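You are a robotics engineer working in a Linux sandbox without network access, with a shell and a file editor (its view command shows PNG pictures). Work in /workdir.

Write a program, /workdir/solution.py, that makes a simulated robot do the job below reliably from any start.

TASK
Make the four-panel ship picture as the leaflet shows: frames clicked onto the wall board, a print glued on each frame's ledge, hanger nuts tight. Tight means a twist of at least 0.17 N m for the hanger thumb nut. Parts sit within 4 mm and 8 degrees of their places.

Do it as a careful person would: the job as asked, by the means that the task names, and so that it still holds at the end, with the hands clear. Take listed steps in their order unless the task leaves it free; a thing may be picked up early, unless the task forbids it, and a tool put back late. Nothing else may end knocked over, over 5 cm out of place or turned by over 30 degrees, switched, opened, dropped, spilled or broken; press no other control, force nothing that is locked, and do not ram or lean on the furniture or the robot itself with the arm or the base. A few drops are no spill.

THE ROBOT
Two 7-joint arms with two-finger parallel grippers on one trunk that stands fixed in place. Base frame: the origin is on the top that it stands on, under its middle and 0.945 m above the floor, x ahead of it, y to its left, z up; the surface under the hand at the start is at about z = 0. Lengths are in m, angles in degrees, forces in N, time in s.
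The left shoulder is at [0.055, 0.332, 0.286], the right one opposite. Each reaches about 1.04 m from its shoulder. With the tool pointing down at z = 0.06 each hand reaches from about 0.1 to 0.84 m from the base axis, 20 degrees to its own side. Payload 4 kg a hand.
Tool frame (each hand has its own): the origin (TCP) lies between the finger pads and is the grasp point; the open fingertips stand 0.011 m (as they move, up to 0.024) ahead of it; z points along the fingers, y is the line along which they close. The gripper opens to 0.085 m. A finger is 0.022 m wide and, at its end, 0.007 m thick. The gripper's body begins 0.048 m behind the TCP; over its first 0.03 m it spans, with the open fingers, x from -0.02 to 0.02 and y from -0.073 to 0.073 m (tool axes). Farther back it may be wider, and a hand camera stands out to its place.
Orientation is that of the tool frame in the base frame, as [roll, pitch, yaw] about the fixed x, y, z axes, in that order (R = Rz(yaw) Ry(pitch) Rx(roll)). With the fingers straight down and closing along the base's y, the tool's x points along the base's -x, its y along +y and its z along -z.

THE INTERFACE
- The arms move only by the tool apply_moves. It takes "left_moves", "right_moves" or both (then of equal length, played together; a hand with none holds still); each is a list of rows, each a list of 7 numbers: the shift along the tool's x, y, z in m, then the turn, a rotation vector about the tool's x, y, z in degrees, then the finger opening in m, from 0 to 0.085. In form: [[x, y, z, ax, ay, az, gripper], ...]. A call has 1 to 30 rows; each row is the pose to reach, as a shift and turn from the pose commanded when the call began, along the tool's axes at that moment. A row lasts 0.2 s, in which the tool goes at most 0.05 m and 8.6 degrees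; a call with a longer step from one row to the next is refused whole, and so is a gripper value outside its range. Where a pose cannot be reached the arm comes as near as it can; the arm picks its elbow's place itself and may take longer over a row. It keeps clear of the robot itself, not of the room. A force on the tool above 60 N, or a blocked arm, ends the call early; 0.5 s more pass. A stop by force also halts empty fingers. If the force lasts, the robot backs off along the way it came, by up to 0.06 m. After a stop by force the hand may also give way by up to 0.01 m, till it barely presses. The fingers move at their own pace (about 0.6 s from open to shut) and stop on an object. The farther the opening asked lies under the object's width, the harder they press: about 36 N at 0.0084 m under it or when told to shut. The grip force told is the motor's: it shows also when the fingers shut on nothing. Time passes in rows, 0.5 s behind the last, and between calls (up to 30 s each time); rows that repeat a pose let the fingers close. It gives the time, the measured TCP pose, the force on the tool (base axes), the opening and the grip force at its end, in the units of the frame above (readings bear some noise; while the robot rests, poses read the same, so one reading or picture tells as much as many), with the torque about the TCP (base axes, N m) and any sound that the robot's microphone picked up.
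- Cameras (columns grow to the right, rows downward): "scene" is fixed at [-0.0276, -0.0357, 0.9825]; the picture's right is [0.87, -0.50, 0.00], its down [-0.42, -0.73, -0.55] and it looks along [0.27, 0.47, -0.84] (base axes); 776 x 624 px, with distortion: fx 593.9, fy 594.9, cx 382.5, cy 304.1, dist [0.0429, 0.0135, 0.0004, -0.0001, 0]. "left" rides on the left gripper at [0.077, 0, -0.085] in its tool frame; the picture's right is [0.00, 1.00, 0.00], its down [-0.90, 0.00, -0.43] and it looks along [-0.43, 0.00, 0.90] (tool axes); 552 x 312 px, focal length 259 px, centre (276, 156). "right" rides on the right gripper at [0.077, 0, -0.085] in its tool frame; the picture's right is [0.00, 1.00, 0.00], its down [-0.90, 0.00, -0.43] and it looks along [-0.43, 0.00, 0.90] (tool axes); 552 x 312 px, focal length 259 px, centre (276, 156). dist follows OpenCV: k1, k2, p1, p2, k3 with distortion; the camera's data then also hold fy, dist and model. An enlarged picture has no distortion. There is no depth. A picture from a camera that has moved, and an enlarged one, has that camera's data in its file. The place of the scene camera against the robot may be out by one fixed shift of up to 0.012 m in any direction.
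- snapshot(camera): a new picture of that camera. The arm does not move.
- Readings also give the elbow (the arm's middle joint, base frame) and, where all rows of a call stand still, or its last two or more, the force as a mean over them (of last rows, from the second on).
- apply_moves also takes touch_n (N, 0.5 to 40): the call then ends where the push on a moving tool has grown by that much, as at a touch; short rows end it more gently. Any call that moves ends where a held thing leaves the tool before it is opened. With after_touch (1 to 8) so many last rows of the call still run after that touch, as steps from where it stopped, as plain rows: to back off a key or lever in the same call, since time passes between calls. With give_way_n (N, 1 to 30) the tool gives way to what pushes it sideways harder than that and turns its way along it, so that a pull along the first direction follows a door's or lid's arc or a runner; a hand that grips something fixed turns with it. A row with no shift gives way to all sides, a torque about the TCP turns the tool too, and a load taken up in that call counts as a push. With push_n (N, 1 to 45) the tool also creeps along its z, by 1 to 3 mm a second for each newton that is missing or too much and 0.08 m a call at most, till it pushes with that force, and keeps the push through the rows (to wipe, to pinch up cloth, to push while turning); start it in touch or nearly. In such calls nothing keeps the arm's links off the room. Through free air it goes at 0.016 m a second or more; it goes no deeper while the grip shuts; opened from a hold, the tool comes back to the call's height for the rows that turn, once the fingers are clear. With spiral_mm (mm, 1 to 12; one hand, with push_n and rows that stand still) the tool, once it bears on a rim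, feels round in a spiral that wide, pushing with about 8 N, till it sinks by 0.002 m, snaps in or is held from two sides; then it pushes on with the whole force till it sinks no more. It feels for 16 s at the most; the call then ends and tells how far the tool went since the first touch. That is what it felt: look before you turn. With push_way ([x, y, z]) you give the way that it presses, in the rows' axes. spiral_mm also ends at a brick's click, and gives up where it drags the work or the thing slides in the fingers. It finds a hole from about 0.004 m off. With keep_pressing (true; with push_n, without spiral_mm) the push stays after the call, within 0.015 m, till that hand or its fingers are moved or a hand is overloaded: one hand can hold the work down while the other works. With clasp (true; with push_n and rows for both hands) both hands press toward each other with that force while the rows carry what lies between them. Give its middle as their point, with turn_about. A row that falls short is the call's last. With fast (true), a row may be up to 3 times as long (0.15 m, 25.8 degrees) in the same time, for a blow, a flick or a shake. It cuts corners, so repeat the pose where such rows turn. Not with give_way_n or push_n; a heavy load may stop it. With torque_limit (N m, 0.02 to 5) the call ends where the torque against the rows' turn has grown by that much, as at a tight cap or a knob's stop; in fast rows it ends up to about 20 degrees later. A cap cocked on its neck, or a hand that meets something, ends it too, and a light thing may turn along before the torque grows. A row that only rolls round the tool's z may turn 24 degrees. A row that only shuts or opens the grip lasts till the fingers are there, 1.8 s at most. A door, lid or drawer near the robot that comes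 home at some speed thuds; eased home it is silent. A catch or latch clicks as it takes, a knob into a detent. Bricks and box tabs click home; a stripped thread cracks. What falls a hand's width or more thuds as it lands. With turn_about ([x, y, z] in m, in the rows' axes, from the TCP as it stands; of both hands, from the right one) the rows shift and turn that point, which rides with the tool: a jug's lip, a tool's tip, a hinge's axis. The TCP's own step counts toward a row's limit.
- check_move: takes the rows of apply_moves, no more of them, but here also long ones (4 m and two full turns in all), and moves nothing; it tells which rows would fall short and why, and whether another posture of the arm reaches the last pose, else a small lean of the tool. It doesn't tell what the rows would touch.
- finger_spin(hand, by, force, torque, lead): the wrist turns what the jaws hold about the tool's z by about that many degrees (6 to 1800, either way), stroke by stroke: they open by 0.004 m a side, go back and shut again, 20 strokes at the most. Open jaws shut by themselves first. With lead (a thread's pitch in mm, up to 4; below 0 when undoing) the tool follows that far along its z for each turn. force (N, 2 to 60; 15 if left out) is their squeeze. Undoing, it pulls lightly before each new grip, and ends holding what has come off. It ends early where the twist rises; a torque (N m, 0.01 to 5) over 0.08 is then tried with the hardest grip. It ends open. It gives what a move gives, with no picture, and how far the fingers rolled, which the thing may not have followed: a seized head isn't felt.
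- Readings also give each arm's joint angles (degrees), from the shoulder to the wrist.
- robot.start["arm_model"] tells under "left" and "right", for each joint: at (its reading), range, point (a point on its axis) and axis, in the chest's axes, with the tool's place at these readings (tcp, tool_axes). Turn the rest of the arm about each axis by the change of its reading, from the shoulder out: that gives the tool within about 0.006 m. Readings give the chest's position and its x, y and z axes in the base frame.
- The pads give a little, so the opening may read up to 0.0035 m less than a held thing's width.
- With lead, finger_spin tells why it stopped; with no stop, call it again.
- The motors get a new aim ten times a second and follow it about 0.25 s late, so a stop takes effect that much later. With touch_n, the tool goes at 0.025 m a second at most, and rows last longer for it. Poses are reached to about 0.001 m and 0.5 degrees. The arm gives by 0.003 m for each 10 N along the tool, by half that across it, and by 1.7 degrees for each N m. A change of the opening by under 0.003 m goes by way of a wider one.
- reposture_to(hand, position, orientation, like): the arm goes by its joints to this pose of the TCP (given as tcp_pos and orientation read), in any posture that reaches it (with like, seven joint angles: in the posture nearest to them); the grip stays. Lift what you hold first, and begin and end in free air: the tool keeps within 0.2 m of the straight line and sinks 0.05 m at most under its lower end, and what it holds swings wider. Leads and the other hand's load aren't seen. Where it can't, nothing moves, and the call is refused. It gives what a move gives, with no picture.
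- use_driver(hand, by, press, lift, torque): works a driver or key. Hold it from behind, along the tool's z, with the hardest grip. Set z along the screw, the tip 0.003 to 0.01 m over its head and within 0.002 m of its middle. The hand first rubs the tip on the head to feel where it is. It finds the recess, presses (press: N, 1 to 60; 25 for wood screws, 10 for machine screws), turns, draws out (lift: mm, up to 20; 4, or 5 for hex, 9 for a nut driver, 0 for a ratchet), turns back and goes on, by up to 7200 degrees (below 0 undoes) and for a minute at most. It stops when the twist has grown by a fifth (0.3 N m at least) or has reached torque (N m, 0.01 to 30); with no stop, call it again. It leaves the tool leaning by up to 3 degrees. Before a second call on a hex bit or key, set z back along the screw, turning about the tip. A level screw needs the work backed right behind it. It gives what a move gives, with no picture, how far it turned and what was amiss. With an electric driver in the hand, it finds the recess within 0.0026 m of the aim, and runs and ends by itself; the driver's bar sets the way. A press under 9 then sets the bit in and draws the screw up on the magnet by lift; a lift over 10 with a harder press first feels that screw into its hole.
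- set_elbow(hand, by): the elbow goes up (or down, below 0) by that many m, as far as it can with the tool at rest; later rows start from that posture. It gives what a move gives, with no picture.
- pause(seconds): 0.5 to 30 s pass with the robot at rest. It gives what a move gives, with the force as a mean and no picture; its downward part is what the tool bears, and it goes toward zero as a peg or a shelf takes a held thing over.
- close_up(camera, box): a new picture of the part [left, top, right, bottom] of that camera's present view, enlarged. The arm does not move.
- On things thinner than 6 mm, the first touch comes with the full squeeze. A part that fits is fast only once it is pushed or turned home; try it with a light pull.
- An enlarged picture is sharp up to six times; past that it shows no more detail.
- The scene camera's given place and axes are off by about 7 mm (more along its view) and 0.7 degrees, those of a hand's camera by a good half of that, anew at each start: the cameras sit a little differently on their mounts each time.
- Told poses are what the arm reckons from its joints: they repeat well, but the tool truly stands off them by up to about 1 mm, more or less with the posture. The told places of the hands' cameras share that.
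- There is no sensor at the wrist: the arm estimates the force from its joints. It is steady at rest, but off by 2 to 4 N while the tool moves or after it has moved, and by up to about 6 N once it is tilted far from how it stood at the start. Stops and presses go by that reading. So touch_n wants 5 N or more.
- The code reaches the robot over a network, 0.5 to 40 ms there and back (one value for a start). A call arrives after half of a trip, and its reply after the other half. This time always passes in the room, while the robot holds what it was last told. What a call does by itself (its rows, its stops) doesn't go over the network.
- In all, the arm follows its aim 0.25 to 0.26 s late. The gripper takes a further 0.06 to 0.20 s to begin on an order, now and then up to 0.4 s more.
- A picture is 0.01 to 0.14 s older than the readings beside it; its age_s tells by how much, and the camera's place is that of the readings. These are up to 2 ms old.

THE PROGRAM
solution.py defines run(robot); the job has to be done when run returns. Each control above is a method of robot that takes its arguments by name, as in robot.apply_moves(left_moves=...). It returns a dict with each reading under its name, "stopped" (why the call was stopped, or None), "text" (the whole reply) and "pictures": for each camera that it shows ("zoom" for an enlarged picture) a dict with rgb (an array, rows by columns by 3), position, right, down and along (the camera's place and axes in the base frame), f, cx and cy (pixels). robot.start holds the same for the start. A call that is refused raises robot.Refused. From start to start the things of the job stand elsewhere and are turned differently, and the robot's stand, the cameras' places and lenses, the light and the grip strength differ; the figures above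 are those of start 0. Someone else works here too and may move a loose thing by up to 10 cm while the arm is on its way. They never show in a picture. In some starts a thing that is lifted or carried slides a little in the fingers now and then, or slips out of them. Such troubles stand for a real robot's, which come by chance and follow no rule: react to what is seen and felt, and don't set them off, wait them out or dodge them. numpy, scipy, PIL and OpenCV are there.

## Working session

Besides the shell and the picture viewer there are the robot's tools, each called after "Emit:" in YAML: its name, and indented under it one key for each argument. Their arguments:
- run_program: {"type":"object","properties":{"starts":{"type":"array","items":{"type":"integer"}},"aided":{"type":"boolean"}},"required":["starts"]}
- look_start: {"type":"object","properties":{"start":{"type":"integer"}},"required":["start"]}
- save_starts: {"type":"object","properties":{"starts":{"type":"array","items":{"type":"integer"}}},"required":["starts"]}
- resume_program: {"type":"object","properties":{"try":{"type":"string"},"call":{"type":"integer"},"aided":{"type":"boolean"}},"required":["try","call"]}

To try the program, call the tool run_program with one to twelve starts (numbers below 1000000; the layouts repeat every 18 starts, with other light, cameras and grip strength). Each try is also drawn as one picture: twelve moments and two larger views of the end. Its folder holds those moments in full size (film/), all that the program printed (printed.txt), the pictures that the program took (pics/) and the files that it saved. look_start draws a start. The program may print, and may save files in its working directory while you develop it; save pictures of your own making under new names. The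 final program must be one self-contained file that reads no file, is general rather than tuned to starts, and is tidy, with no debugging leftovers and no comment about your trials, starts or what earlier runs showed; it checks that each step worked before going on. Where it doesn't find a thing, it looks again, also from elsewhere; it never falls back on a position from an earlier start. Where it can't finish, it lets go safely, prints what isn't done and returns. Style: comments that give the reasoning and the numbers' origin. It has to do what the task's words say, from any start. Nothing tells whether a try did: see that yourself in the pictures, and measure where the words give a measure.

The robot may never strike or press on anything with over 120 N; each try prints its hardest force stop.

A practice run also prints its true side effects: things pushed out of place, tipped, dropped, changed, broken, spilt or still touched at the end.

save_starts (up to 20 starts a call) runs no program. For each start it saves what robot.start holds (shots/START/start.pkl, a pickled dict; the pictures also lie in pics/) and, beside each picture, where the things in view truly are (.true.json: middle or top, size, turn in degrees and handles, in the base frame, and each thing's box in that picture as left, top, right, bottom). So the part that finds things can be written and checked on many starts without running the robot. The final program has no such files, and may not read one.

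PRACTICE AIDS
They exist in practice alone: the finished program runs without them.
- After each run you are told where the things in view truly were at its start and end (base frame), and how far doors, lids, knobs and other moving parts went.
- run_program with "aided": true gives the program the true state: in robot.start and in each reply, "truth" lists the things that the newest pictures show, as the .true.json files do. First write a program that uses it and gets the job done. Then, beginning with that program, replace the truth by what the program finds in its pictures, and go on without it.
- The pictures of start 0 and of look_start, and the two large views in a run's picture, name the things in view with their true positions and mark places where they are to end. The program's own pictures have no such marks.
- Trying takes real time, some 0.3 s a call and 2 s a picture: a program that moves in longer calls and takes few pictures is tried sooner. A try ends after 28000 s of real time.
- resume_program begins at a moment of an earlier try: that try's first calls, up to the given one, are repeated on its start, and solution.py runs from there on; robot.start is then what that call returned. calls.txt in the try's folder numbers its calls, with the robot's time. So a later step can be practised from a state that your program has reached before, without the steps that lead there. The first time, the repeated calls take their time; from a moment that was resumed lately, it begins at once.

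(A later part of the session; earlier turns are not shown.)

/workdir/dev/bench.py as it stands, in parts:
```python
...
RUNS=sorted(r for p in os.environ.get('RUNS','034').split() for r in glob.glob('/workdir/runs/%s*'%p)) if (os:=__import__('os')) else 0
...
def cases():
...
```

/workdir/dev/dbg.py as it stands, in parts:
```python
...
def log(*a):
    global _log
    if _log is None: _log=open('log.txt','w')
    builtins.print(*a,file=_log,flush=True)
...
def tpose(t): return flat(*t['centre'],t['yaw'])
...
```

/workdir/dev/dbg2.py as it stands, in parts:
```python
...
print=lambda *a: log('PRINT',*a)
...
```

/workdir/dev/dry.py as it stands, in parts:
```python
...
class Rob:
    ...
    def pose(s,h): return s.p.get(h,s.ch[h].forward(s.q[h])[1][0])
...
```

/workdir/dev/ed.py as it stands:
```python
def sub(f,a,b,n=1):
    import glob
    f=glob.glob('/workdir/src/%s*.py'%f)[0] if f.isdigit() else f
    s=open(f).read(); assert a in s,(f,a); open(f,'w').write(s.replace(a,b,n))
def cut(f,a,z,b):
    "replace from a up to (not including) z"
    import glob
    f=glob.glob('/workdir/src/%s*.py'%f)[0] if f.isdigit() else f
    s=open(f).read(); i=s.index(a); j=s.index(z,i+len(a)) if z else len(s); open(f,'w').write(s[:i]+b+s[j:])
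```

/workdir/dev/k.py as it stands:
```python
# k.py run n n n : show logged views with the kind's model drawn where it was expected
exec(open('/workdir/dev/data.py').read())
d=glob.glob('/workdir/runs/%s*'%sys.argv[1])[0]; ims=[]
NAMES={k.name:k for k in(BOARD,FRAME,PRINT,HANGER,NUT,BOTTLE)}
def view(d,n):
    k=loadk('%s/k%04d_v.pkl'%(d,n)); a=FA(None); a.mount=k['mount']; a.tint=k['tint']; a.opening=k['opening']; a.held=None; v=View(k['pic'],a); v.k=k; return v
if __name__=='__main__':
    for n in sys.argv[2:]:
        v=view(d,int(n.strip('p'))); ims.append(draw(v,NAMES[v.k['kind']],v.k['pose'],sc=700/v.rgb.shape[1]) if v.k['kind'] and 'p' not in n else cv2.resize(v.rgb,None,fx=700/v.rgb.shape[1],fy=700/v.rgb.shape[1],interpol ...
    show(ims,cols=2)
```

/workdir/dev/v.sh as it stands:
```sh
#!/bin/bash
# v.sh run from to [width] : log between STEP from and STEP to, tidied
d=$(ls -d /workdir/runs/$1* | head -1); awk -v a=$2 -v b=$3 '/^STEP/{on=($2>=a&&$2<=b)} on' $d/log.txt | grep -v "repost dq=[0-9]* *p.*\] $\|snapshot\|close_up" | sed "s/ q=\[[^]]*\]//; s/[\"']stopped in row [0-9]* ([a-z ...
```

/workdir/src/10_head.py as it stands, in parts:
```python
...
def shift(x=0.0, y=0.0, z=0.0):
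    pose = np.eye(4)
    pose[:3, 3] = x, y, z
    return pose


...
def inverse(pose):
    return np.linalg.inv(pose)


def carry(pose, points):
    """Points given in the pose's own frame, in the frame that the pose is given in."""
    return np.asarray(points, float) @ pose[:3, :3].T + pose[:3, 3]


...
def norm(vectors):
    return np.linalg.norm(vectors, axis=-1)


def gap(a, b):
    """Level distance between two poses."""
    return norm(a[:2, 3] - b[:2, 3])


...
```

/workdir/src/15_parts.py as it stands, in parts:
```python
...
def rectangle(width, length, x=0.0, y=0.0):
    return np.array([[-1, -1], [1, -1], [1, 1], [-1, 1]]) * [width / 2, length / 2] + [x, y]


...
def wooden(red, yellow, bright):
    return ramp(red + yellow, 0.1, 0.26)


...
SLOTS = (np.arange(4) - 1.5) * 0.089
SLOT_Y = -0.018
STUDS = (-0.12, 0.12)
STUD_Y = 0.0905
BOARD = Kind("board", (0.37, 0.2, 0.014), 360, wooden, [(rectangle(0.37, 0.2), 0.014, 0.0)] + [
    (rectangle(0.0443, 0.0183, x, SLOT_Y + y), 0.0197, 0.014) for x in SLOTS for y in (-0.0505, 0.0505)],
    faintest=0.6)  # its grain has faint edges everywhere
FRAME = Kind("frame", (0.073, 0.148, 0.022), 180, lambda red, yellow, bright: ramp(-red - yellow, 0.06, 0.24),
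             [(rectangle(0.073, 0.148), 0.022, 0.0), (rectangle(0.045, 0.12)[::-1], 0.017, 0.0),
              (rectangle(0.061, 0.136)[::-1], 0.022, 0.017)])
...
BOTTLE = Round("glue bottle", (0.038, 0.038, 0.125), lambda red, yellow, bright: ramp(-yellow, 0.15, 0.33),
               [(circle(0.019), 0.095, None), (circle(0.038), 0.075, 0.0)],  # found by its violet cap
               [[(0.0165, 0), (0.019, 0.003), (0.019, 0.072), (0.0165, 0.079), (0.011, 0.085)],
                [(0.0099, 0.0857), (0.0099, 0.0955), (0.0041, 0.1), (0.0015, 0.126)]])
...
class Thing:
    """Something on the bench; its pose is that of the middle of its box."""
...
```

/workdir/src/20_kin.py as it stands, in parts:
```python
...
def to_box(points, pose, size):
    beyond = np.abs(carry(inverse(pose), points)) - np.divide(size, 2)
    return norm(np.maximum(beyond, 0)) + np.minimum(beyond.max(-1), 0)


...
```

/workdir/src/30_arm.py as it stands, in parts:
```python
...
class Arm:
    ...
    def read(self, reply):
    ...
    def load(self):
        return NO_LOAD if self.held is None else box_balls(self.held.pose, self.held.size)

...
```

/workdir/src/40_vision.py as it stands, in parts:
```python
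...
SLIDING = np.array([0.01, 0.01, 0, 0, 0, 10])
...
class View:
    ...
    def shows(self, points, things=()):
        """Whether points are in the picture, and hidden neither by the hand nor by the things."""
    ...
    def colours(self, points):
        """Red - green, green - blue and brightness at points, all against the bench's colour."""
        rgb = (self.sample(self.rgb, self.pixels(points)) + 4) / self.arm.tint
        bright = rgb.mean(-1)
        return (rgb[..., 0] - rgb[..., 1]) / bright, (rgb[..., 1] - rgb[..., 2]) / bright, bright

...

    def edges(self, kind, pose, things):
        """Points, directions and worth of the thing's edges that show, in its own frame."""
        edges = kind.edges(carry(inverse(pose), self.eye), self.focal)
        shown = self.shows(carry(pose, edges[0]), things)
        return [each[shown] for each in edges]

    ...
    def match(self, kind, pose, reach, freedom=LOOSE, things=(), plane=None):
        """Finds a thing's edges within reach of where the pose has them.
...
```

```bash
cd /workdir; cat > dev/t_b.py <<'E'
import sys; sys.argv=['','frame']+sys.argv[1:]
exec(open('/workdir/dev/bench.py').read().split("def cases()")[0])
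def bc():
    out=[]
    for d in RUNS:
        L=open(d+'/log.txt').read().split('\n')
        ns=[int(a.split()[0][1:]) for a,b in zip(L,L[1:]) if '~see_board' in b and 'snapshot' in a]
        out+=[(d,n) for n,m in zip(ns,[-9]+ns) if n!=m+1]
    return out
def one(c):
    d,n=c; v=view(d,n); T=[u for u in v.k['truth'] if u['name'] in KIND]; b=[u for u in T if u['name']=='wall board'][0]; B=tpose(b); B[2,3]=.007
    th=[Thing(KIND[u['name']],tpose(u)) for u in T if u is not b and 'bottle' not in u['name']]
    v.load=[(t.pose,t.size+.006) for t in th if t.pose[2,3]>.045]
    if any('bottle' in u['name'] and u['tilt']>90 for u in T): v.load.append((v.tool@shift(z=.0505),BOTTLE.size+.006))
    over=[t for t in th if .014<t.top<.05]; xs=[x for x in SLOTS if any(t.kind is FRAME and gap(t.pose,B@shift(x,SLOT_Y))<.004 for t in over)]
    kind=mk(xs); m,P,s=v.match(kind,B,.001,SLIDING/10,over); e=(inverse(B)@P)[:2,3]*1e3
    w=[]
    for o in((.006,0),(0,.006),(.02,0),(0,-.02),(-.045,0),(.089,0),(.03,.04),(0,.06)):
        G=B@shift(*o); ov=[Thing(t.kind,G@inverse(B)@t.pose) for t in over]
        try: w.append(v.match(kind,G,.001,SLIDING/10,ov)[2])
        except Trouble: w.append(0)
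    far=v.match(kind,v.match(kind,B,.02,SLIDING,over)[1],.001,SLIDING/10,over)
    return d[-2:],n,len(xs),len(m.points),s,norm(e),max(w[:2]),max(w[2:]),far[2],gap(far[1],B)*1e3
import multiprocessing as mp; cv2.setNumThreads(1)
with mp.Pool(2) as Pl: R=Pl.map(one,bc(),2)
A=np.array([r[2:] for r in R],float)
for k in range(5):
    a=A[A[:,0]==k]; print(k,'frames n=%d'%len(a),'share min/med',np.round(np.percentile(a[:,2],[0,50]),2),'err med/max',np.round(np.percentile(a[:,3],[50,100]),1),'wrong6 med/max',np.round(np.percentile(a[:,4],[50,100]),2),'wrong far',np.round(np.percentile(a[:,5],[50,100]),2),'wide gain max %.2f'%(a[:,6]-a[:,2]).max(),'wide off',(a[:,7]>3).sum())
print([(r[0],r[1],round(float(r[4]),2)) for r in sorted(R,key=lambda r:r[4])[:5]])
E
export OMP_NUM_THREADS=1 RUNS=034
for v in "0.6,0" "0.3,0" "0.3,1" "0.45,1"; do echo $v; python3 dev/t_b.py "F,R=$v
def mk(xs): return Kind('board',BOARD.size,loops=BOARD.loops+[(rectangle(.073,.148,x,SLOT_Y),.036,.014) for x in xs]+[(rectangle(.061,.136,x,SLOT_Y)[::-1],.036,None) for x in xs if R],faintest=F if xs else .6)"; done
```

```text
0.6,0
0 frames n=6 share min/med [0.85 0.99] err med/max [0.7 1.5] wrong6 med/max [0.71 0.74] wrong far [0.9  0.93] wide gain max 0.00 wide off 0
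1 frames n=6 share min/med [0.75 0.84] err med/max [1.  1.4] wrong6 med/max [0.73 0.9 ] wrong far [0.91 0.98] wide gain max 0.04 wide off 0
2 frames n=7 share min/med [0.62 0.73] err med/max [1.3 2.1] wrong6 med/max [0.62 0.94] wrong far [0.52 0.65] wide gain max 0.01 wide off 1
3 frames n=8 share min/med [0.57 0.84] err med/max [0.6 1.9] wrong6 med/max [0.75 0.84] wrong far [0.62 0.72] wide gain max 0.14 wide off 0
4 frames n=25 share min/med [0.67 0.8 ] err med/max [0.9 2.4] wrong6 med/max [0.74 0.88] wrong far [0.72 0.92] wide gain max 0.14 wide off 10
[('57', 130, 0.57), ('55', 90, 0.62), ('57', 119, 0.65), ('56', 92, 0.66), ('60', 569, 0.67)]
0.3,0
0 frames n=6 share min/med [0.85 0.99] err med/max [0.7 1.5] wrong6 med/max [0.71 0.74] wrong far [0.9  0.93] wide gain max 0.00 wide off 0
1 frames n=6 share min/med [0.78 0.84] err med/max [1.  1.4] wrong6 med/max [0.77 0.9 ] wrong far [0.93 1.  ] wide gain max 0.04 wide off 0
2 frames n=7 share min/med [0.64 0.74] err med/max [1.3 2.1] wrong6 med/max [0.68 0.94] wrong far [0.59 0.75] wide gain max 0.01 wide off 1
3 frames n=8 share min/med [0.61 0.87] err med/max [0.6 1.9] wrong6 med/max [0.78 0.86] wrong far [0.71 0.78] wide gain max 0.08 wide off 0
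4 frames n=25 share min/med [0.68 0.84] err med/max [0.9 2.4] wrong6 med/max [0.78 0.89] wrong far [0.74 0.94] wide gain max 0.14 wide off 10
[('57', 130, 0.61), ('55', 90, 0.64), ('57', 119, 0.67), ('60', 569, 0.68), ('56', 92, 0.68)]
0.3,1
0 frames n=6 share min/med [0.85 0.99] err med/max [0.7 1.5] wrong6 med/max [0.71 0.74] wrong far [0.9  0.93] wide gain max 0.00 wide off 0
1 frames n=6 share min/med [0.82 0.92] err med/max [0.9 1.2] wrong6 med/max [0.77 0.86] wrong far [0.93 1.  ] wide gain max 0.04 wide off 0
2 frames n=7 share min/med [0.7  0.78] err med/max [1.2 1.7] wrong6 med/max [0.7  0.94] wrong far [0.66 0.76] wide gain max 0.09 wide off 0
3 frames n=8 share min/med [0.75 0.85] err med/max [1.  1.6] wrong6 med/max [0.77 0.86] wrong far [0.7  0.75] wide gain max 0.04 wide off 0
4 frames n=25 share min/med [0.62 0.81] err med/max [1.  1.7] wrong6 med/max [0.74 0.85] wrong far [0.71 0.88] wide gain max 0.24 wide off 7
[('60', 774, 0.62), ('60', 868, 0.62), ('60', 679, 0.63), ('57', 285, 0.64), ('60', 929, 0.66)]
0.45,1
0 frames n=6 share min/med [0.85 0.99] err med/max [0.7 1.5] wrong6 med/max [0.71 0.74] wrong far [0.9  0.93] wide gain max 0.00 wide off 0
1 frames n=6 share min/med [0.81 0.91] err med/max [0.9 1.2] wrong6 med/max [0.73 0.86] wrong far [0.92 0.98] wide gain max 0.07 wide off 0
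2 frames n=7 share min/med [0.68 0.78] err med/max [1.2 1.7] wrong6 med/max [0.68 0.94] wrong far [0.64 0.76] wide gain max 0.09 wide off 0
3 frames n=8 share min/med [0.74 0.85] err med/max [1.  1.6] wrong6 med/max [0.75 0.85] wrong far [0.65 0.72] wide gain max 0.04 wide off 0
4 frames n=25 share min/med [0.61 0.8 ] err med/max [1.  1.7] wrong6 med/max [0.7  0.83] wrong far [0.68 0.87] wide gain max 0.24 wide off 7
[('60', 774, 0.61), ('60', 868, 0.61), ('57', 285, 0.63), ('60', 679, 0.63), ('60', 929, 0.65)]
```

```bash
cd /workdir; dev/v.sh 034_start60 15 17 175 | grep -v "true_up\|see_board" | awk 'NR<=42' | cut -c1-175; echo ...; dev/v.sh 034_start60 18 18 190 | awk 'NR<=14' | cut -c1-190
```

```text
STEP 15 put on hanger 1 call 370 t 677
    ~inspect hanger n=185 share=0.98 d=[0.1,-1.7,0.7] r=[2.2,3.9,0.2] | vs truth [0.1,0.1,0.7] yaw 0.9 tilt 4/0
    ~inspect hanger n=185 share=0.98 d=[0,0,0.0] r=[0.2,0.3,0.0] | vs truth [0.1,0.1,0.7] yaw 0.9 tilt 5/0
    ~inspect hanger n=182 share=0.73 d=[-0.1,1.7,0.5] r=[-1.5,-2.6,0.1] | vs truth [0.1,0.1,0.5] yaw -179.3 tilt 3/0
    ~inspect hanger n=182 share=0.73 d=[0,0,0.0] r=[0,-0.1,0.0] | vs truth [0.1,0.1,0.5] yaw -179.2 tilt 3/0
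    ~inspect hanger n=222 share=0.82 d=[-8.2,-4.1,9.6] r=[0.1,-6.2,0.0] | vs truth [0.2,0.2,-0.4] yaw -0.2 tilt 6/0
    ~inspect hanger n=221 share=0.82 d=[0,0,-0.1] r=[-0.5,1.4,0.1] | vs truth [0.2,0.2,-0.4] yaw -0.1 tilt 5/0
    ~inspect hanger n=214 share=0.59 d=[8.1,4.1,9.5] r=[-0.7,4.7,-0.0] | vs truth [0.2,0.2,-0.5] yaw 179.8 tilt 5/0
    ~inspect hanger n=211 share=0.61 d=[0,0,-0.0] r=[0.4,0,0.1] | vs truth [0.2,0.2,-0.6] yaw 179.8 tilt 5/0
    ~pick hanger at [0.176,0.692,0.012] left cost 12 tilt 12 final True
  #375 l t=686 1r[0,0,0,0,0,0,36.0]  p=[119.3,699.7,100.0] f=[0.2,-0.9,-1.2] w=36.1 gf=0.1 
  #377 l t=690 1r[-0.2,-0.1,0,0,0,0,36.0]  p=[194.3,694.7,115.2] f=[-0.7,-0.8,-1.3] w=36.1 gf=0.1 
    ~pick hanger n=205 share=0.68 d=[-0.4,1.1,-1.2] r=[1.0,-0.5,-0.1] | vs truth [-0.9,-0.3,-1.2] yaw -0.2 tilt 1/0
  #379 l t=692 2r[-0.1,0.3,50.0,0,0,0,36.0]  p=[183.7,692.8,66.1] f=[-1.0,-0.1,-0.3] w=36.1 gf=0.1 
    ~pick hanger n=205 share=0.73 d=[-0.5,2.1,-2.2] r=[1.2,-0.7,0.1] | vs truth [-2.0,-1.0,-2.2] yaw 0.0 tilt 1/0
  #381 l t=694 8r[-0.5,0.2,30.1,0,0,-0.1,36.0] T6 p=[176.5,691.9,36.7] f=[0.3,0.4,-1.5] w=36.1 gf=0.0 
  #382 l t=695 1r[0,0,0,0,0,0,16.0]  p=[176.6,691.8,36.6] f=[0.1,0.6,-1.6] w=22.0 gf=17.7 
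  #383 l t=696 3r[-12.5,0,-58.7,0,0,0,16.0]  p=[176.5,691.5,97.1] f=[-1.9,0,-2.3] w=22.0 gf=18.1 
    ~see_load hanger n=151 share=0.95 d=[-0.2,-0.6,0.6] r=[0.3,0.1,0.2] | vs truth [0.9,-0.5,0.7] yaw 0.7 tilt 0/0
    ~see_load hanger n=151 share=0.96 d=[-0.3,-0.2,0.2] r=[0.5,0,0.0] | vs truth [1.0,-0.9,0.3] yaw 0.6 tilt 0/0
    ~see_load hanger n=151 share=0.96 d=[0,-0.2,0.2] r=[-0.1,0.1,0.1] | vs truth [0.9,-0.7,0.5] yaw 0.6 tilt 0/0
  #389 l t=705 10r[6.6,-0.6,37.5,0,0,-0.1,16.0] T6 p=[300.0,452.7,62.6] f=[-0.9,0.8,-0.9] w=22.0 gf=18.3 
  #390 l t=707 7r[5.8,-0.1,27.4,0,0,0,16.0] T6 p=[299.9,452.4,40.4] f=[-0.6,-0.1,-0.7] w=22.0 gf=18.3 [TOUCH
  #391 l t=708 1r[0,0,0,0,0,0,27.0]  p=[299.9,452.4,40.3] f=[-0.7,-0.1,-1.1] w=27.3 gf=0.0 
  #392 l t=709 3r[0,0,-80.0,0,0,0,27.0]  p=[299.2,469.1,118.6] f=[-1.0,0.2,-0.4] w=27.3 gf=0.0 
STEP 16 put on hanger 2 call 392 t 709
    ~pick hanger at [0.238,0.786,0.002] left cost 33 tilt 24 final True
  #393 l t=710 1r[0,0,0,0,0,0,36.0]  p=[299.5,469.2,118.5] f=[-1.1,0,-0.2] w=36.1 gf=0.0 
  #395 l t=713 1r[0.2,-0.1,0,0,0,0,36.0]  p=[193.0,795.9,100.4] f=[-0.7,0.2,-1.1] w=36.1 gf=0.0 
    ~pick hanger n=205 share=0.93 d=[-0.1,0.2,0.5] r=[-0.2,-0.4,-0.1] | vs truth [0.3,0.1,0.5] yaw 0.6 tilt 0/0
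  #397 l t=714 2r[-0.6,0.2,50.3,0,0,0.1,36.0]  p=[213.5,791.2,54.4] f=[-1.8,0.5,-0.1] w=36.1 gf=0.2 
    ~pick hanger n=205 share=0.88 d=[0.2,-0.4,0.3] r=[-0.1,-0.6,0.1] | vs truth [0.4,-0.1,0.3] yaw 0.6 tilt 1/0
  #399 l t=716 8r[0,-0.1,30.0,0,0,0,36.0] T6 p=[225.6,788.6,27.3] f=[-0.7,1.3,-0.5] w=36.1 gf=0.1 
  #400 l t=718 1r[0,0,0,0,0,0,16.0]  p=[225.7,788.6,27.4] f=[-0.6,1.5,-0.7] w=22.0 gf=18.2 
  #401 l t=719 3r[-24.4,0,-54.8,0,0,0,16.0]  p=[225.1,788.3,88.0] f=[-0.5,0.6,-0.7] w=22.0 gf=18.3 
    ~see_load hanger n=142 share=0.70 d=[-0.2,0,0.8] r=[0,-0.8,-0.1] | vs truth [0.7,0,0.1] yaw 0.6 tilt 1/0
    ~see_load hanger n=142 share=0.70 d=[-0.2,0.2,0.7] r=[0,-0.3,0.0] | vs truth [0.7,-0.3,-0.1] yaw 0.7 tilt 0/0
    ~see_load hanger n=142 share=0.69 d=[0,-0.3,0.2] r=[0,-0.5,-0.1] | vs truth [0.7,0.1,0.1] yaw 0.6 tilt 1/0
  #407 l t=726 10r[18.4,-0.5,33.5,0,0,-0.1,16.0] T6 p=[60.0,464.8,63.2] f=[-1.0,0.3,-0.6] w=22.0 gf=18.6 
  #408 l t=729 8r[11.3,0,25.6,0,0,0,16.0] T6 p=[60.2,464.6,40.9] f=[-1.3,-0.8,0.8] w=22.0 gf=18.1 [TOUCH
  #409 l t=730 1r[0,0,0,0,0,0,27.0]  p=[60.0,465.0,40.8] f=[-1.3,-0.4,0.5] w=27.3 gf=0.0 
  #410 l t=731 3r[0,0,-80.0,0,0,0,27.0]  p=[59.6,497.0,114.5] f=[-0.6,-0.2,0.0] w=27.3 gf=0.1 
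...
STEP 18 tighten nut 1 call 431 t 760
  #432 l t=761 1r[0,0,0,0,0,0,38.0]  p=[329.3,479.2,126.4] f=[-1.5,-0.3,0.8] w=37.6 gf=0.0 
    ~see_board board n=202 share=0.68 d=[0.1,0.7,0.0] r=[0,0,0.2] | vs truth [0.3,-1.4,-8.0] yaw 0.8 tilt 0/0
  #435 l t=767 16r[0.1,-0.2,60.0,0,0,0,38.0] T6 p=[300.9,456.3,45.2] f=[-0.9,-1.0,-0.2] w=37.6 gf=0.2 
  #436 l t=768 1r[0,0,0,0,0,0,18.0]  p=[300.8,456.3,45.2] f=[-1.1,-0.5,-0.2] w=24.0 gf=16.7 
  #437 l t=773 19r[0,0,0.4,0,0,150.0,18.0] {'torque_limit': 0.15} p=[300.9,456.5,44.7] f=[-1.6,-0.3,-0.3] w=23.1 gf=14.9 
  #438 l t=774 1r[0,0,0,0,0,0,38.0]  p=[300.9,456.5,44.7] f=[-1.3,0.1,-0.7] w=38.5 gf=0.1 
  #439 l t=778 20r[0,0,-0.4,0,0,-150.0,38.0]  p=[300.9,456.1,45.2] f=[-0.8,-0.9,-0.6] w=38.5 gf=0.0 
  #440 l t=779 1r[0,0,0,0,0,0,18.0]  p=[300.8,456.2,45.3] f=[-1.3,-0.7,-0.2] w=24.9 gf=18.0 
  #441 l t=784 19r[0,0,0.4,0,0,150.0,18.0] {'torque_limit': 0.15} p=[300.9,456.6,44.9] f=[-1.3,-0.1,-0.8] w=24.9 gf=18.3 
  #442 l t=785 1r[0,0,0,0,0,0,38.0]  p=[300.9,456.6,44.8] f=[-1.1,-0.5,-1.1] w=37.6 gf=0.0 
  #443 l t=790 20r[0,0,-0.4,0,0,-150.0,38.0]  p=[301.0,456.2,45.2] f=[-0.4,0.3,-0.5] w=37.6 gf=0.0 
  #444 l t=790 1r[0,0,0,0,0,0,18.0]  p=[300.9,456.3,45.2] f=[-0.8,0.6,-0.1] w=24.4 gf=18.2 
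  #445 l t=796 19r[0,0,0.4,0,0,150.0,18.0] {'torque_limit': 0.15} p=[300.9,456.3,44.8] f=[-0.3,-1.1,-1.1] w=24.4 gf=18.4 
```

```bash
cd /workdir; f=runs/034_start60/log.txt; awk '/^STEP 18/{on=1} on' $f | grep -a "torque_limit\|PRINT\|STEP\|feel\|, 0.0\] " | grep -av "repost" | sed -E 's/ +#([0-9]+) l t=[0-9]+ apply_ ([0-9]+)r\[[^,]*,[^,]*,[^,]*,[^,]*,[^,]*, ([-0-9.]*), ([0-9.]*)\].*p=\[[^,]*,[^,]*, ([0-9.]*)\] f=\[[^,]*,[^,]*, ([-0-9.]*)\] w=([0-9.]*) gf=([0-9.]*) q=\[[^]]*\]/\1:\3 z\5 f\6 w\7/; s/\[.stopped in row ([0-9]*).*/STOP\1/' | tr '\n' ';' | cut -c1-5200; echo; awk '/^STEP 17/{on=1} /^STEP 18/{on=0} on' $f | grep -a "~pick\|see_load\|TOUCH\|as was asked" | cut -c1-170;  awk '/^STEP 19/{on=1} /^STEP 20/{on=0} on' $f | grep -a "~pick\|see_load\|TOUCH\|as was asked" | cut -c1-170
```

```text
STEP 18 tighten nut 1 call 431 t 760;    ~see_board board n=202 share=0.68 d=[0.1, 0.7, 0.0] r=[0.0, 0.0, 0.2] | vs truth [0.3, -1.4, -8.0] yaw 0.8 tilt 0/0;437:150.0 z44.7 f-0.3 w23.1 ;441:150.0 z44.9 f-0.8 w24.9 ;445:150.0 z44.8 f-1.1 w24.4 ;449:150.0 z44.8 f0.4 w23.1 ;453:150.0 z44.8 f-1.0 w24.9 ;455:-150.0 z45.3 f0.0 w37.6 ;456:-0.0 z45.3 f0.0 w24.9 ;457:150.0 z44.9 f0.3 w24.9 ;461:150.0 z44.8 f0.4 w22.9 ;465:150.0 z44.7 f-1.4 w24.9 ;469:150.0 z45.0 f-0.2 w24.9 ;473:150.0 z44.6 f-1.1 w23.1 ;477:150.0 z45.0 f-0.7 w24.9 ;481:150.0 z44.8 f-1.3 w24.9 ;485:150.0 z44.8 f-0.5 w23.1 ;489:150.0 z44.8 f-0.6 w24.9 ;493:150.0 z44.8 f-0.2 w24.0 STOP18;496:0.0 z44.9 f-0.3 w24.9 ;497:3.0 z44.9 f0.9 w24.9 ;498:3.0 z44.9 f1.1 w24.9 ;499:3.0 z44.9 f-0.3 w24.9 ;500:3.0 z44.8 f0.8 w24.9 ;501:3.0 z44.8 f0.1 w24.4 ;502:3.0 z44.9 f0.1 w24.4 ;503:3.0 z44.9 f0.5 w24.0 ;504:3.0 z44.9 f0.3 w23.5 ;505:3.0 z44.9 f0.4 w23.1 ;506:3.0 z44.9 f0.5 w23.1 ;510:150.0 z45.3 f0.0 w23.1 STOP6;512:-30.1 z44.8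 f0.0 w37.6 ;513:0.0 z44.9 f-0.3 w24.9 ;514:3.0 z44.9 f-0.2 w24.9 ;515:3.0 z44.9 f-0.5 w24.9 ;516:3.0 z44.9 f-0.9 w24.9 ;517:3.0 z44.9 f-0.9 w24.9 ;518:3.0 z44.9 f-1.0 w24.9 ;519:3.0 z44.9 f-0.8 w24.4 ;520:3.0 z44.9 f-0.1 w24.0 ;521:3.0 z44.9 f-1.2 w24.0 ;522:3.0 z44.9 f-1.1 w23.1 ;523:3.0 z44.9 f-1.6 w23.1 ;527:150.0 z45.2 f-0.3 w24.9 ;531:150.0 z44.6 f-0.3 w24.0 STOP6;534:0.0 z45.3 f-0.2 w24.9 ;535:3.0 z45.3 f-0.2 w24.9 ;536:3.0 z45.3 f-0.4 w24.9 ;537:3.0 z45.2 f-0.3 w24.9 ;538:3.0 z45.2 f-0.2 w24.9 ;539:3.0 z45.2 f-1.2 w24.9 ;540:3.0 z45.2 f-0.9 w24.4 ;541:3.0 z45.2 f-0.7 w24.4 ;542:3.0 z45.2 f-0.4 w24.0 ;543:3.0 z45.2 f-0.5 w23.5 ;544:3.0 z45.2 f-0.6 w23.1 ;548:150.0 z45.8 f0.0 w23.1 STOP6;550:-32.9 z45.6 f0.0 w37.6 ;551:0.0 z44.4 f-0.2 w24.9 ;552:3.0 z44.4 f0.1 w24.9 ;553:3.0 z44.4 f0.3 w24.9 ;554:3.0 z44.4 f0.4 w24.9 ;555:3.0 z44.5 f-0.3 w24.9 ;556:3.0 z44.5 f-0.3 w24.9 ;557:3.0 z44.5 f0.1 w24.9 ;558:3.0 z44.5 f0.1 w24.4 ;559:3.0 z44.5 f-0.3 w24.0 ;560:3.0 z44.5 f-0.7 w23.5 ;561:3.0 z44.5 f-0.7 w23.1 ;PRINT tighten nut 1: the nut does not get tight;    ~see_board board n=210 share=0.65 d=[0.1, 0.9, 0.0] r=[0.0, 0.0, 0.1] | vs truth [0.2, -1.5, -8.0] yaw 0.7 tilt 0/0;572:150.0 z44.9 f0.8 w23.5 STOP6;573:-0.0 z44.9 f0.0 w38.1 ;575:0.0 z45.1 f-0.2 w24.4 ;576:3.0 z45.1 f-0.3 w24.9 ;577:3.0 z45.1 f-0.8 w24.9 ;578:3.0 z45.0 f-1.0 w24.9 ;579:3.0 z45.0 f-0.4 w24.9 ;580:3.0 z45.0 f-0.6 w24.9 ;581:3.0 z45.0 f-0.5 w24.9 ;582:3.0 z45.0 f-0.4 w24.4 ;583:3.0 z45.0 f-0.3 w24.4 ;584:3.0 z45.3 f-1.0 w24.0 ;585:3.0 z45.3 f-0.5 w23.5 ;589:150.0 z45.5 f-0.3 w24.4 STOP2;590:-0.0 z45.5 f0.0 w38.7 ;591:-0.1 z45.5 f0.0 w38.7 ;592:0.0 z45.5 f0.1 w24.4 ;593:3.0 z45.5 f0.0 w24.9 ;    ~feel high 0.0;STEP 19 put on nut 2 call 599 t 1046;608:-0.1 z27.4 f0.0 w38.5 ;    ~see_board board n=196 share=0.73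 d=[0.8, -0.8, 0.0] r=[0.0, 0.0, -0.1] | vs truth [-0.5, 0.2, -8.0] yaw 0.6 tilt 0/0;    ~see_board board n=238 share=0.78 d=[0.2, -0.3, 0.0] r=[0.0, 0.0, -0.0] | vs truth [-0.8, 0.4, -8.0] yaw 0.6 tilt 0/0;STEP 20 tighten nut 2 call 619 t 1078;620:0.0 z105.4 f0.0 w38.5 ;    ~see_board board n=254 share=0.79 d=[-0.7, 0.2, 0.0] r=[0.0, 0.0, 0.1] | vs truth [-0.1, 1.3, -8.0] yaw 0.6 tilt 0/0;625:72.8 z47.3 f1.1 w23.1 STOP6;628:-0.0 z47.2 f1.7 w24.4 ;629:2.4 z47.2 f0.1 w24.4 ;630:2.4 z47.2 f0.2 w24.4 ;631:2.4 z47.2 f-0.1 w24.4 ;632:2.4 z47.2 f0.0 w24.4 ;633:2.4 z47.2 f0.1 w24.4 ;634:2.4 z47.2 f0.1 w24.4 ;635:2.4 z47.3 f0.0 w24.4 ;636:2.4 z47.3 f-0.6 w24.4 ;637:2.4 z47.3 f-1.0 w24.4 ;638:2.4 z47.2 f-0.3 w24.4 ;640:-24.3 z47.6 f0.0 w38.1 ;642:72.8 z47.3 f0.4 w24.9 STOP9;645:0.0 z47.2 f-1.2 w24.4 ;646:2.4 z47.2 f-1.1 w24.4 ;647:2.4 z47.2 f-0.4 w24.4 ;648:2.4 z47.2 f-0.1 w24.4 ;649:2.4 z47.2 f-0.4 w24.4 ;650:2.4 z47.2 f0.1 w24.4 ;651:2.4 z47.2 f0.1 w24.4 ;652:2.4 z47.1 f0.2 w24.4 ;653:2.4 z47.1 f0.3 w24.4 ;654:2.4 z47.1 f0.2 w24.4 ;655:2.4 z47.0 f0.3 w24.4 ;659:72.8 z47.6 f-1.1 w24.9 STOP7;662:-0.0 z47.2 f0.3 w24.9 ;663:2.4 z47.2 f-0.5 w24.9 ;664:2.4 z47.2 f0.4 w24.9 ;665:2.4 z47.2 f0.1 w24.9 ;666:2.4 z47.1 f0.7 w24.9 ;    ~feel high 5.0;PRINT tighten nut 2: the nut is stuck 5.0 mm over the hanger;    ~see_board board n=221 share=0.76 d=[1.2, -1.1, 0.0] r=[0.0, 0.0, 0.2] | vs truth [-1.3, 2.4, -8.0] yaw 0.8 tilt 0/0;682:72.8 z46.8 f-0.4 w24.4 STOP9;685:-0.0 z47.1 f-0.8 w23.1 ;686:2.4 z47.1 f-0.8 w23.1 ;687:2.4 z47.1 f-0.5 w23.1 ;688:2.4 z47.1 f-1.0 w23.1 ;689:2.4 z47.1 f-0.3 w23.1 ;690:2.4 z47.1 f0.0 w23.1 ;691:2.4 z47.1 f-0.1 w23.1 ;692:2.4 z47.0 f-0.2 w23.1 ;693:2.4 z47.0 f0.4 w23.1 ;694:2.4 z47.0 f0.0 w23.1 ;695:2.4 z47.1 f0.4 w23.1 ;699:72.8 z47.1 f-0.7 w24.9 STOP5;702:-0.0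 z47.1 f-0.4 w24.4 ;703:2.4 z47.1 f-0.7 w24.4 ;704:2.4 z47.0 f-0.3 w24.0 ;705:2.4 z46.9 f-0.9 w24.0 ;706:2.4 z46.9 f-0.6 w24.0 ;707:2.4 z46.9 f-1.3 w24.0 ;708:2.4 z46.8 f-1.0 w24.0 ;709:2.4 z46.9 f-0.2 w23.1 ;710:2.4 z46.9 f-0.7 w23.1 ;711:2.4 z46.9 f-0.4 w23.1 ;712:2.4 z46.6 f0.4 w23.1 ;716:72.8 z47.3 f-0.4 w24.4 STOP9;719:-0.0 z46.9 f-0.8 w23.1 ;720:2.4 z46.9 f0.1 w23.1 ;721:2.4 z46.9 f0.0 w23.1 ;722:2.4 z46.9 f0.1 w23.1 ;723:2.4 z46.9 f0.2 w23.1 ;724:2.4 z46.8 f0.0 w23.1 ;725:2.4 z46.8 f-0.1 w23.1 ;726:2.4 z46.8 f0.6 w23.1 ;727:2.4 z46.8 f0.6 w23.1 ;728:2.4 z46.7 f0.5 w23.1 ;729:2.4 z46.7 f0.5 

    ~pick nut at [0.21, 0.382, 0.007] left cost 25 tilt 24 final True
    ~pick nut n=110 share=0.87 d=[-0.4, 0.2, 0.9] r=[0.2, -0.0, 13.2] | vs truth [1.1, 0.3, 0.9] yaw -0.2 tilt 0/0
    ~pick nut n=105 share=0.92 d=[0.0, 0.1, 0.8] r=[0.2, 0.2, 0.3] | vs truth [0.8, 0.3, 0.8] yaw 0.1 tilt 0/0
    ~see_load nut n=72 share=0.69 d=[0.8, -0.0, 1.1] r=[0.3, -0.3, 8.3] | vs truth [0.8, -0.0, 1.1] yaw 1.0 tilt 1/1
    ~see_load nut n=70 share=0.56 d=[-20.9, -6.6, -11.1] r=[-2.8, 6.6, 4.9] | vs truth [-14.5, -16.8, -11.1] yaw -2.5 tilt 7/1
    ~see_load nut n=71 share=0.62 d=[0.1, -0.1, 0.1] r=[-1.2, -0.5, 1.5] | vs truth [-14.3, -16.9, -11.0] yaw -0.9 tilt 7/1
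  #429 l t=757 apply_ 5r[7.3, -0.0, 16.4, 0.0, -0.0, -0.0, 18.0] {'touch_n': 6} p=[303.5, 458.5, 53.3] f=[-1.5, -0.5, 0.4] w=23.1 gf=13.5 q=[-32, 38, -1, 116, -3, 50, -4]
    ~pick nut at [0.258, 0.296, 0.007] left cost 71 tilt 48 final True
    ~pick nut n=105 share=0.89 d=[0.5, -0.3, 0.7] r=[-0.0, 0.2, -2.5] | vs truth [0.0, 1.2, 0.7] yaw 0.2 tilt 0/0
    ~pick nut n=100 share=0.99 d=[-0.4, -0.3, -0.0] r=[-2.6, 1.0, 0.2] | vs truth [-0.2, 0.9, -0.0] yaw 0.5 tilt 3/0
    ~see_load nut n=59 share=0.91 d=[-0.2, 1.2, 0.7] r=[0.8, 0.9, 7.5] | vs truth [-0.9, -0.0, 0.5] yaw -0.1 tilt 1/1
    ~see_load nut n=59 share=0.92 d=[-0.2, 1.2, 0.7] r=[1.1, 1.0, 7.8] | vs truth [-0.9, -0.0, 0.5] yaw 0.2 tilt 1/1
    ~see_load nut n=59 share=0.90 d=[0.0, -0.0, -0.0] r=[-0.2, -0.1, -0.0] | vs truth [-0.9, -0.0, 0.5] yaw 0.1 tilt 1/1
  #617 l t=1076 apply_ 5r[-13.3, -0.0, 12.1, -0.0, 0.0, 0.0, 18.0] {'touch_n': 6} p=[57.6, 458.8, 51.5] f=[-1.9, 0.0, 0.7] w=23.1 gf=14.9 q=[-102, 48, 18, 127, 157, -58, 
```

```bash
cd /workdir; cat > /tmp/e.py <<'E'
exec(open('/workdir/dev/ed.py').read())
sub('40','''    def edges(self, kind, pose, things):''','''    def overlap(self, pose, things):
        """How well, from 0 to 1, the wood that shows agrees with a board at that pose."""
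        x, y = np.meshgrid(np.arange(-0.23, 0.23, 0.003), np.arange(-0.13, 0.13, 0.003))
        points = carry(pose, np.dstack([x, y, np.full(x.shape, BOARD.size[2] / 2)]))
        beyond = np.maximum(np.abs(x) - BOARD.size[0] / 2, np.abs(y) - BOARD.size[1] / 2)
        clips = [to_box(points, pose @ shift(x, y, 0.01), (0.05, 0.024, 0.01)) < 0 for x, y in CLIPS]
        shown = ndimage.binary_erosion(self.shows(points, things) & (np.abs(beyond) > 0.0015)) & ~np.any(clips, 0)
        expected, seen = beyond[shown] < 0, wooden(*self.colours(points))[shown] > 0.5
        return (expected & seen).sum() / max((expected | seen).sum(), 1)

    def edges(self, kind, pose, things):''')
sub('15','''STUDS = (''','''CLIPS = list(itertools.product(SLOTS, (SLOT_Y - 0.0505, SLOT_Y + 0.0505)))
STUDS = (''')
sub('15','''[(rectangle(0.37, 0.2), 0.014, 0.0)] + [
    (rectangle(0.0443, 0.0183, x, SLOT_Y + y), 0.0197, 0.014) for x in SLOTS for y in (-0.0505, 0.0505)],
    faintest=0.6)  # its grain has faint edges everywhere''','''
             [(rectangle(0.37, 0.2), 0.014, 0.0)] + [(rectangle(0.0443, 0.0183, *at), 0.0197, 0.014) for at in CLIPS],
             faintest=0.6)  # its grain has faint edges everywhere''')
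sub('15','360, wooden, \n','360, wooden,\n')
s=open('/workdir/dev/t_b.py').read()
s=s[:s.index("    kind=mk(xs)")]+'''    allt=[t for t in th if t.top<.05]; r=[v.overlap(B@shift(.001,.001),allt)]
    for o in((.01,0),(0,.01),(.02,0),(0,-.02),(-.045,0),(.089,0),(.03,.04),(0,.06),(0,-.06)):
        G=B@shift(*o); r.append(v.overlap(G,[Thing(t.kind,G@inverse(B)@t.pose) if t in over else t for t in allt]))
    return d[-2:],n,len(xs),np.round(r,2)
import multiprocessing as mp; cv2.setNumThreads(1)
with mp.Pool(2) as Pl: R=Pl.map(one,bc(),2)
A=np.array([r[3] for r in R]); print(np.percentile(A,[0,10,50,90,100],axis=0).round(2))
for r in sorted(R,key=lambda r:r[3][0])[:6]: print(r)
'''
open('/workdir/dev/t_b2.py','w').write(s)
E
python3 /tmp/e.py; OMP_NUM_THREADS=1 RUNS="034 033" python3 dev/t_b2.py
```

```text
[[0.   0.   0.   0.   0.   0.   0.   0.   0.   0.  ]
 [0.71 0.67 0.36 0.6  0.24 0.18 0.29 0.09 0.06 0.1 ]
 [0.94 0.87 0.81 0.74 0.5  0.66 0.63 0.42 0.22 0.3 ]
 [1.   0.96 0.96 0.95 0.79 0.82 0.94 0.78 0.69 0.61]
 [1.   0.99 1.   0.96 0.89 0.86 0.97 0.83 0.82 0.69]]
('57', 289, 4, array([0.  , 0.  , 0.  , 0.  , 0.  , 0.  , 0.  , 0.03, 0.  , 0.24]))
('54', 130, 2, array([0.  , 0.  , 0.  , 0.  , 0.  , 0.08, 0.  , 0.  , 0.  , 0.26]))
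('57', 285, 4, array([0.63, 0.87, 0.23, 0.85, 0.45, 0.62, 0.75, 0.12, 0.05, 0.23]))
('54', 255, 4, array([0.64, 0.78, 0.3 , 0.73, 0.43, 0.65, 0.77, 0.3 , 0.07, 0.24]))
('57', 264, 4, array([0.65, 0.82, 0.42, 0.77, 0.5 , 0.64, 0.76, 0.12, 0.07, 0.24]))
('57', 226, 4, array([0.68, 0.58, 0.36, 0.6 , 0.38, 0.49, 0.37, 0.54, 0.15, 0.25]))
```

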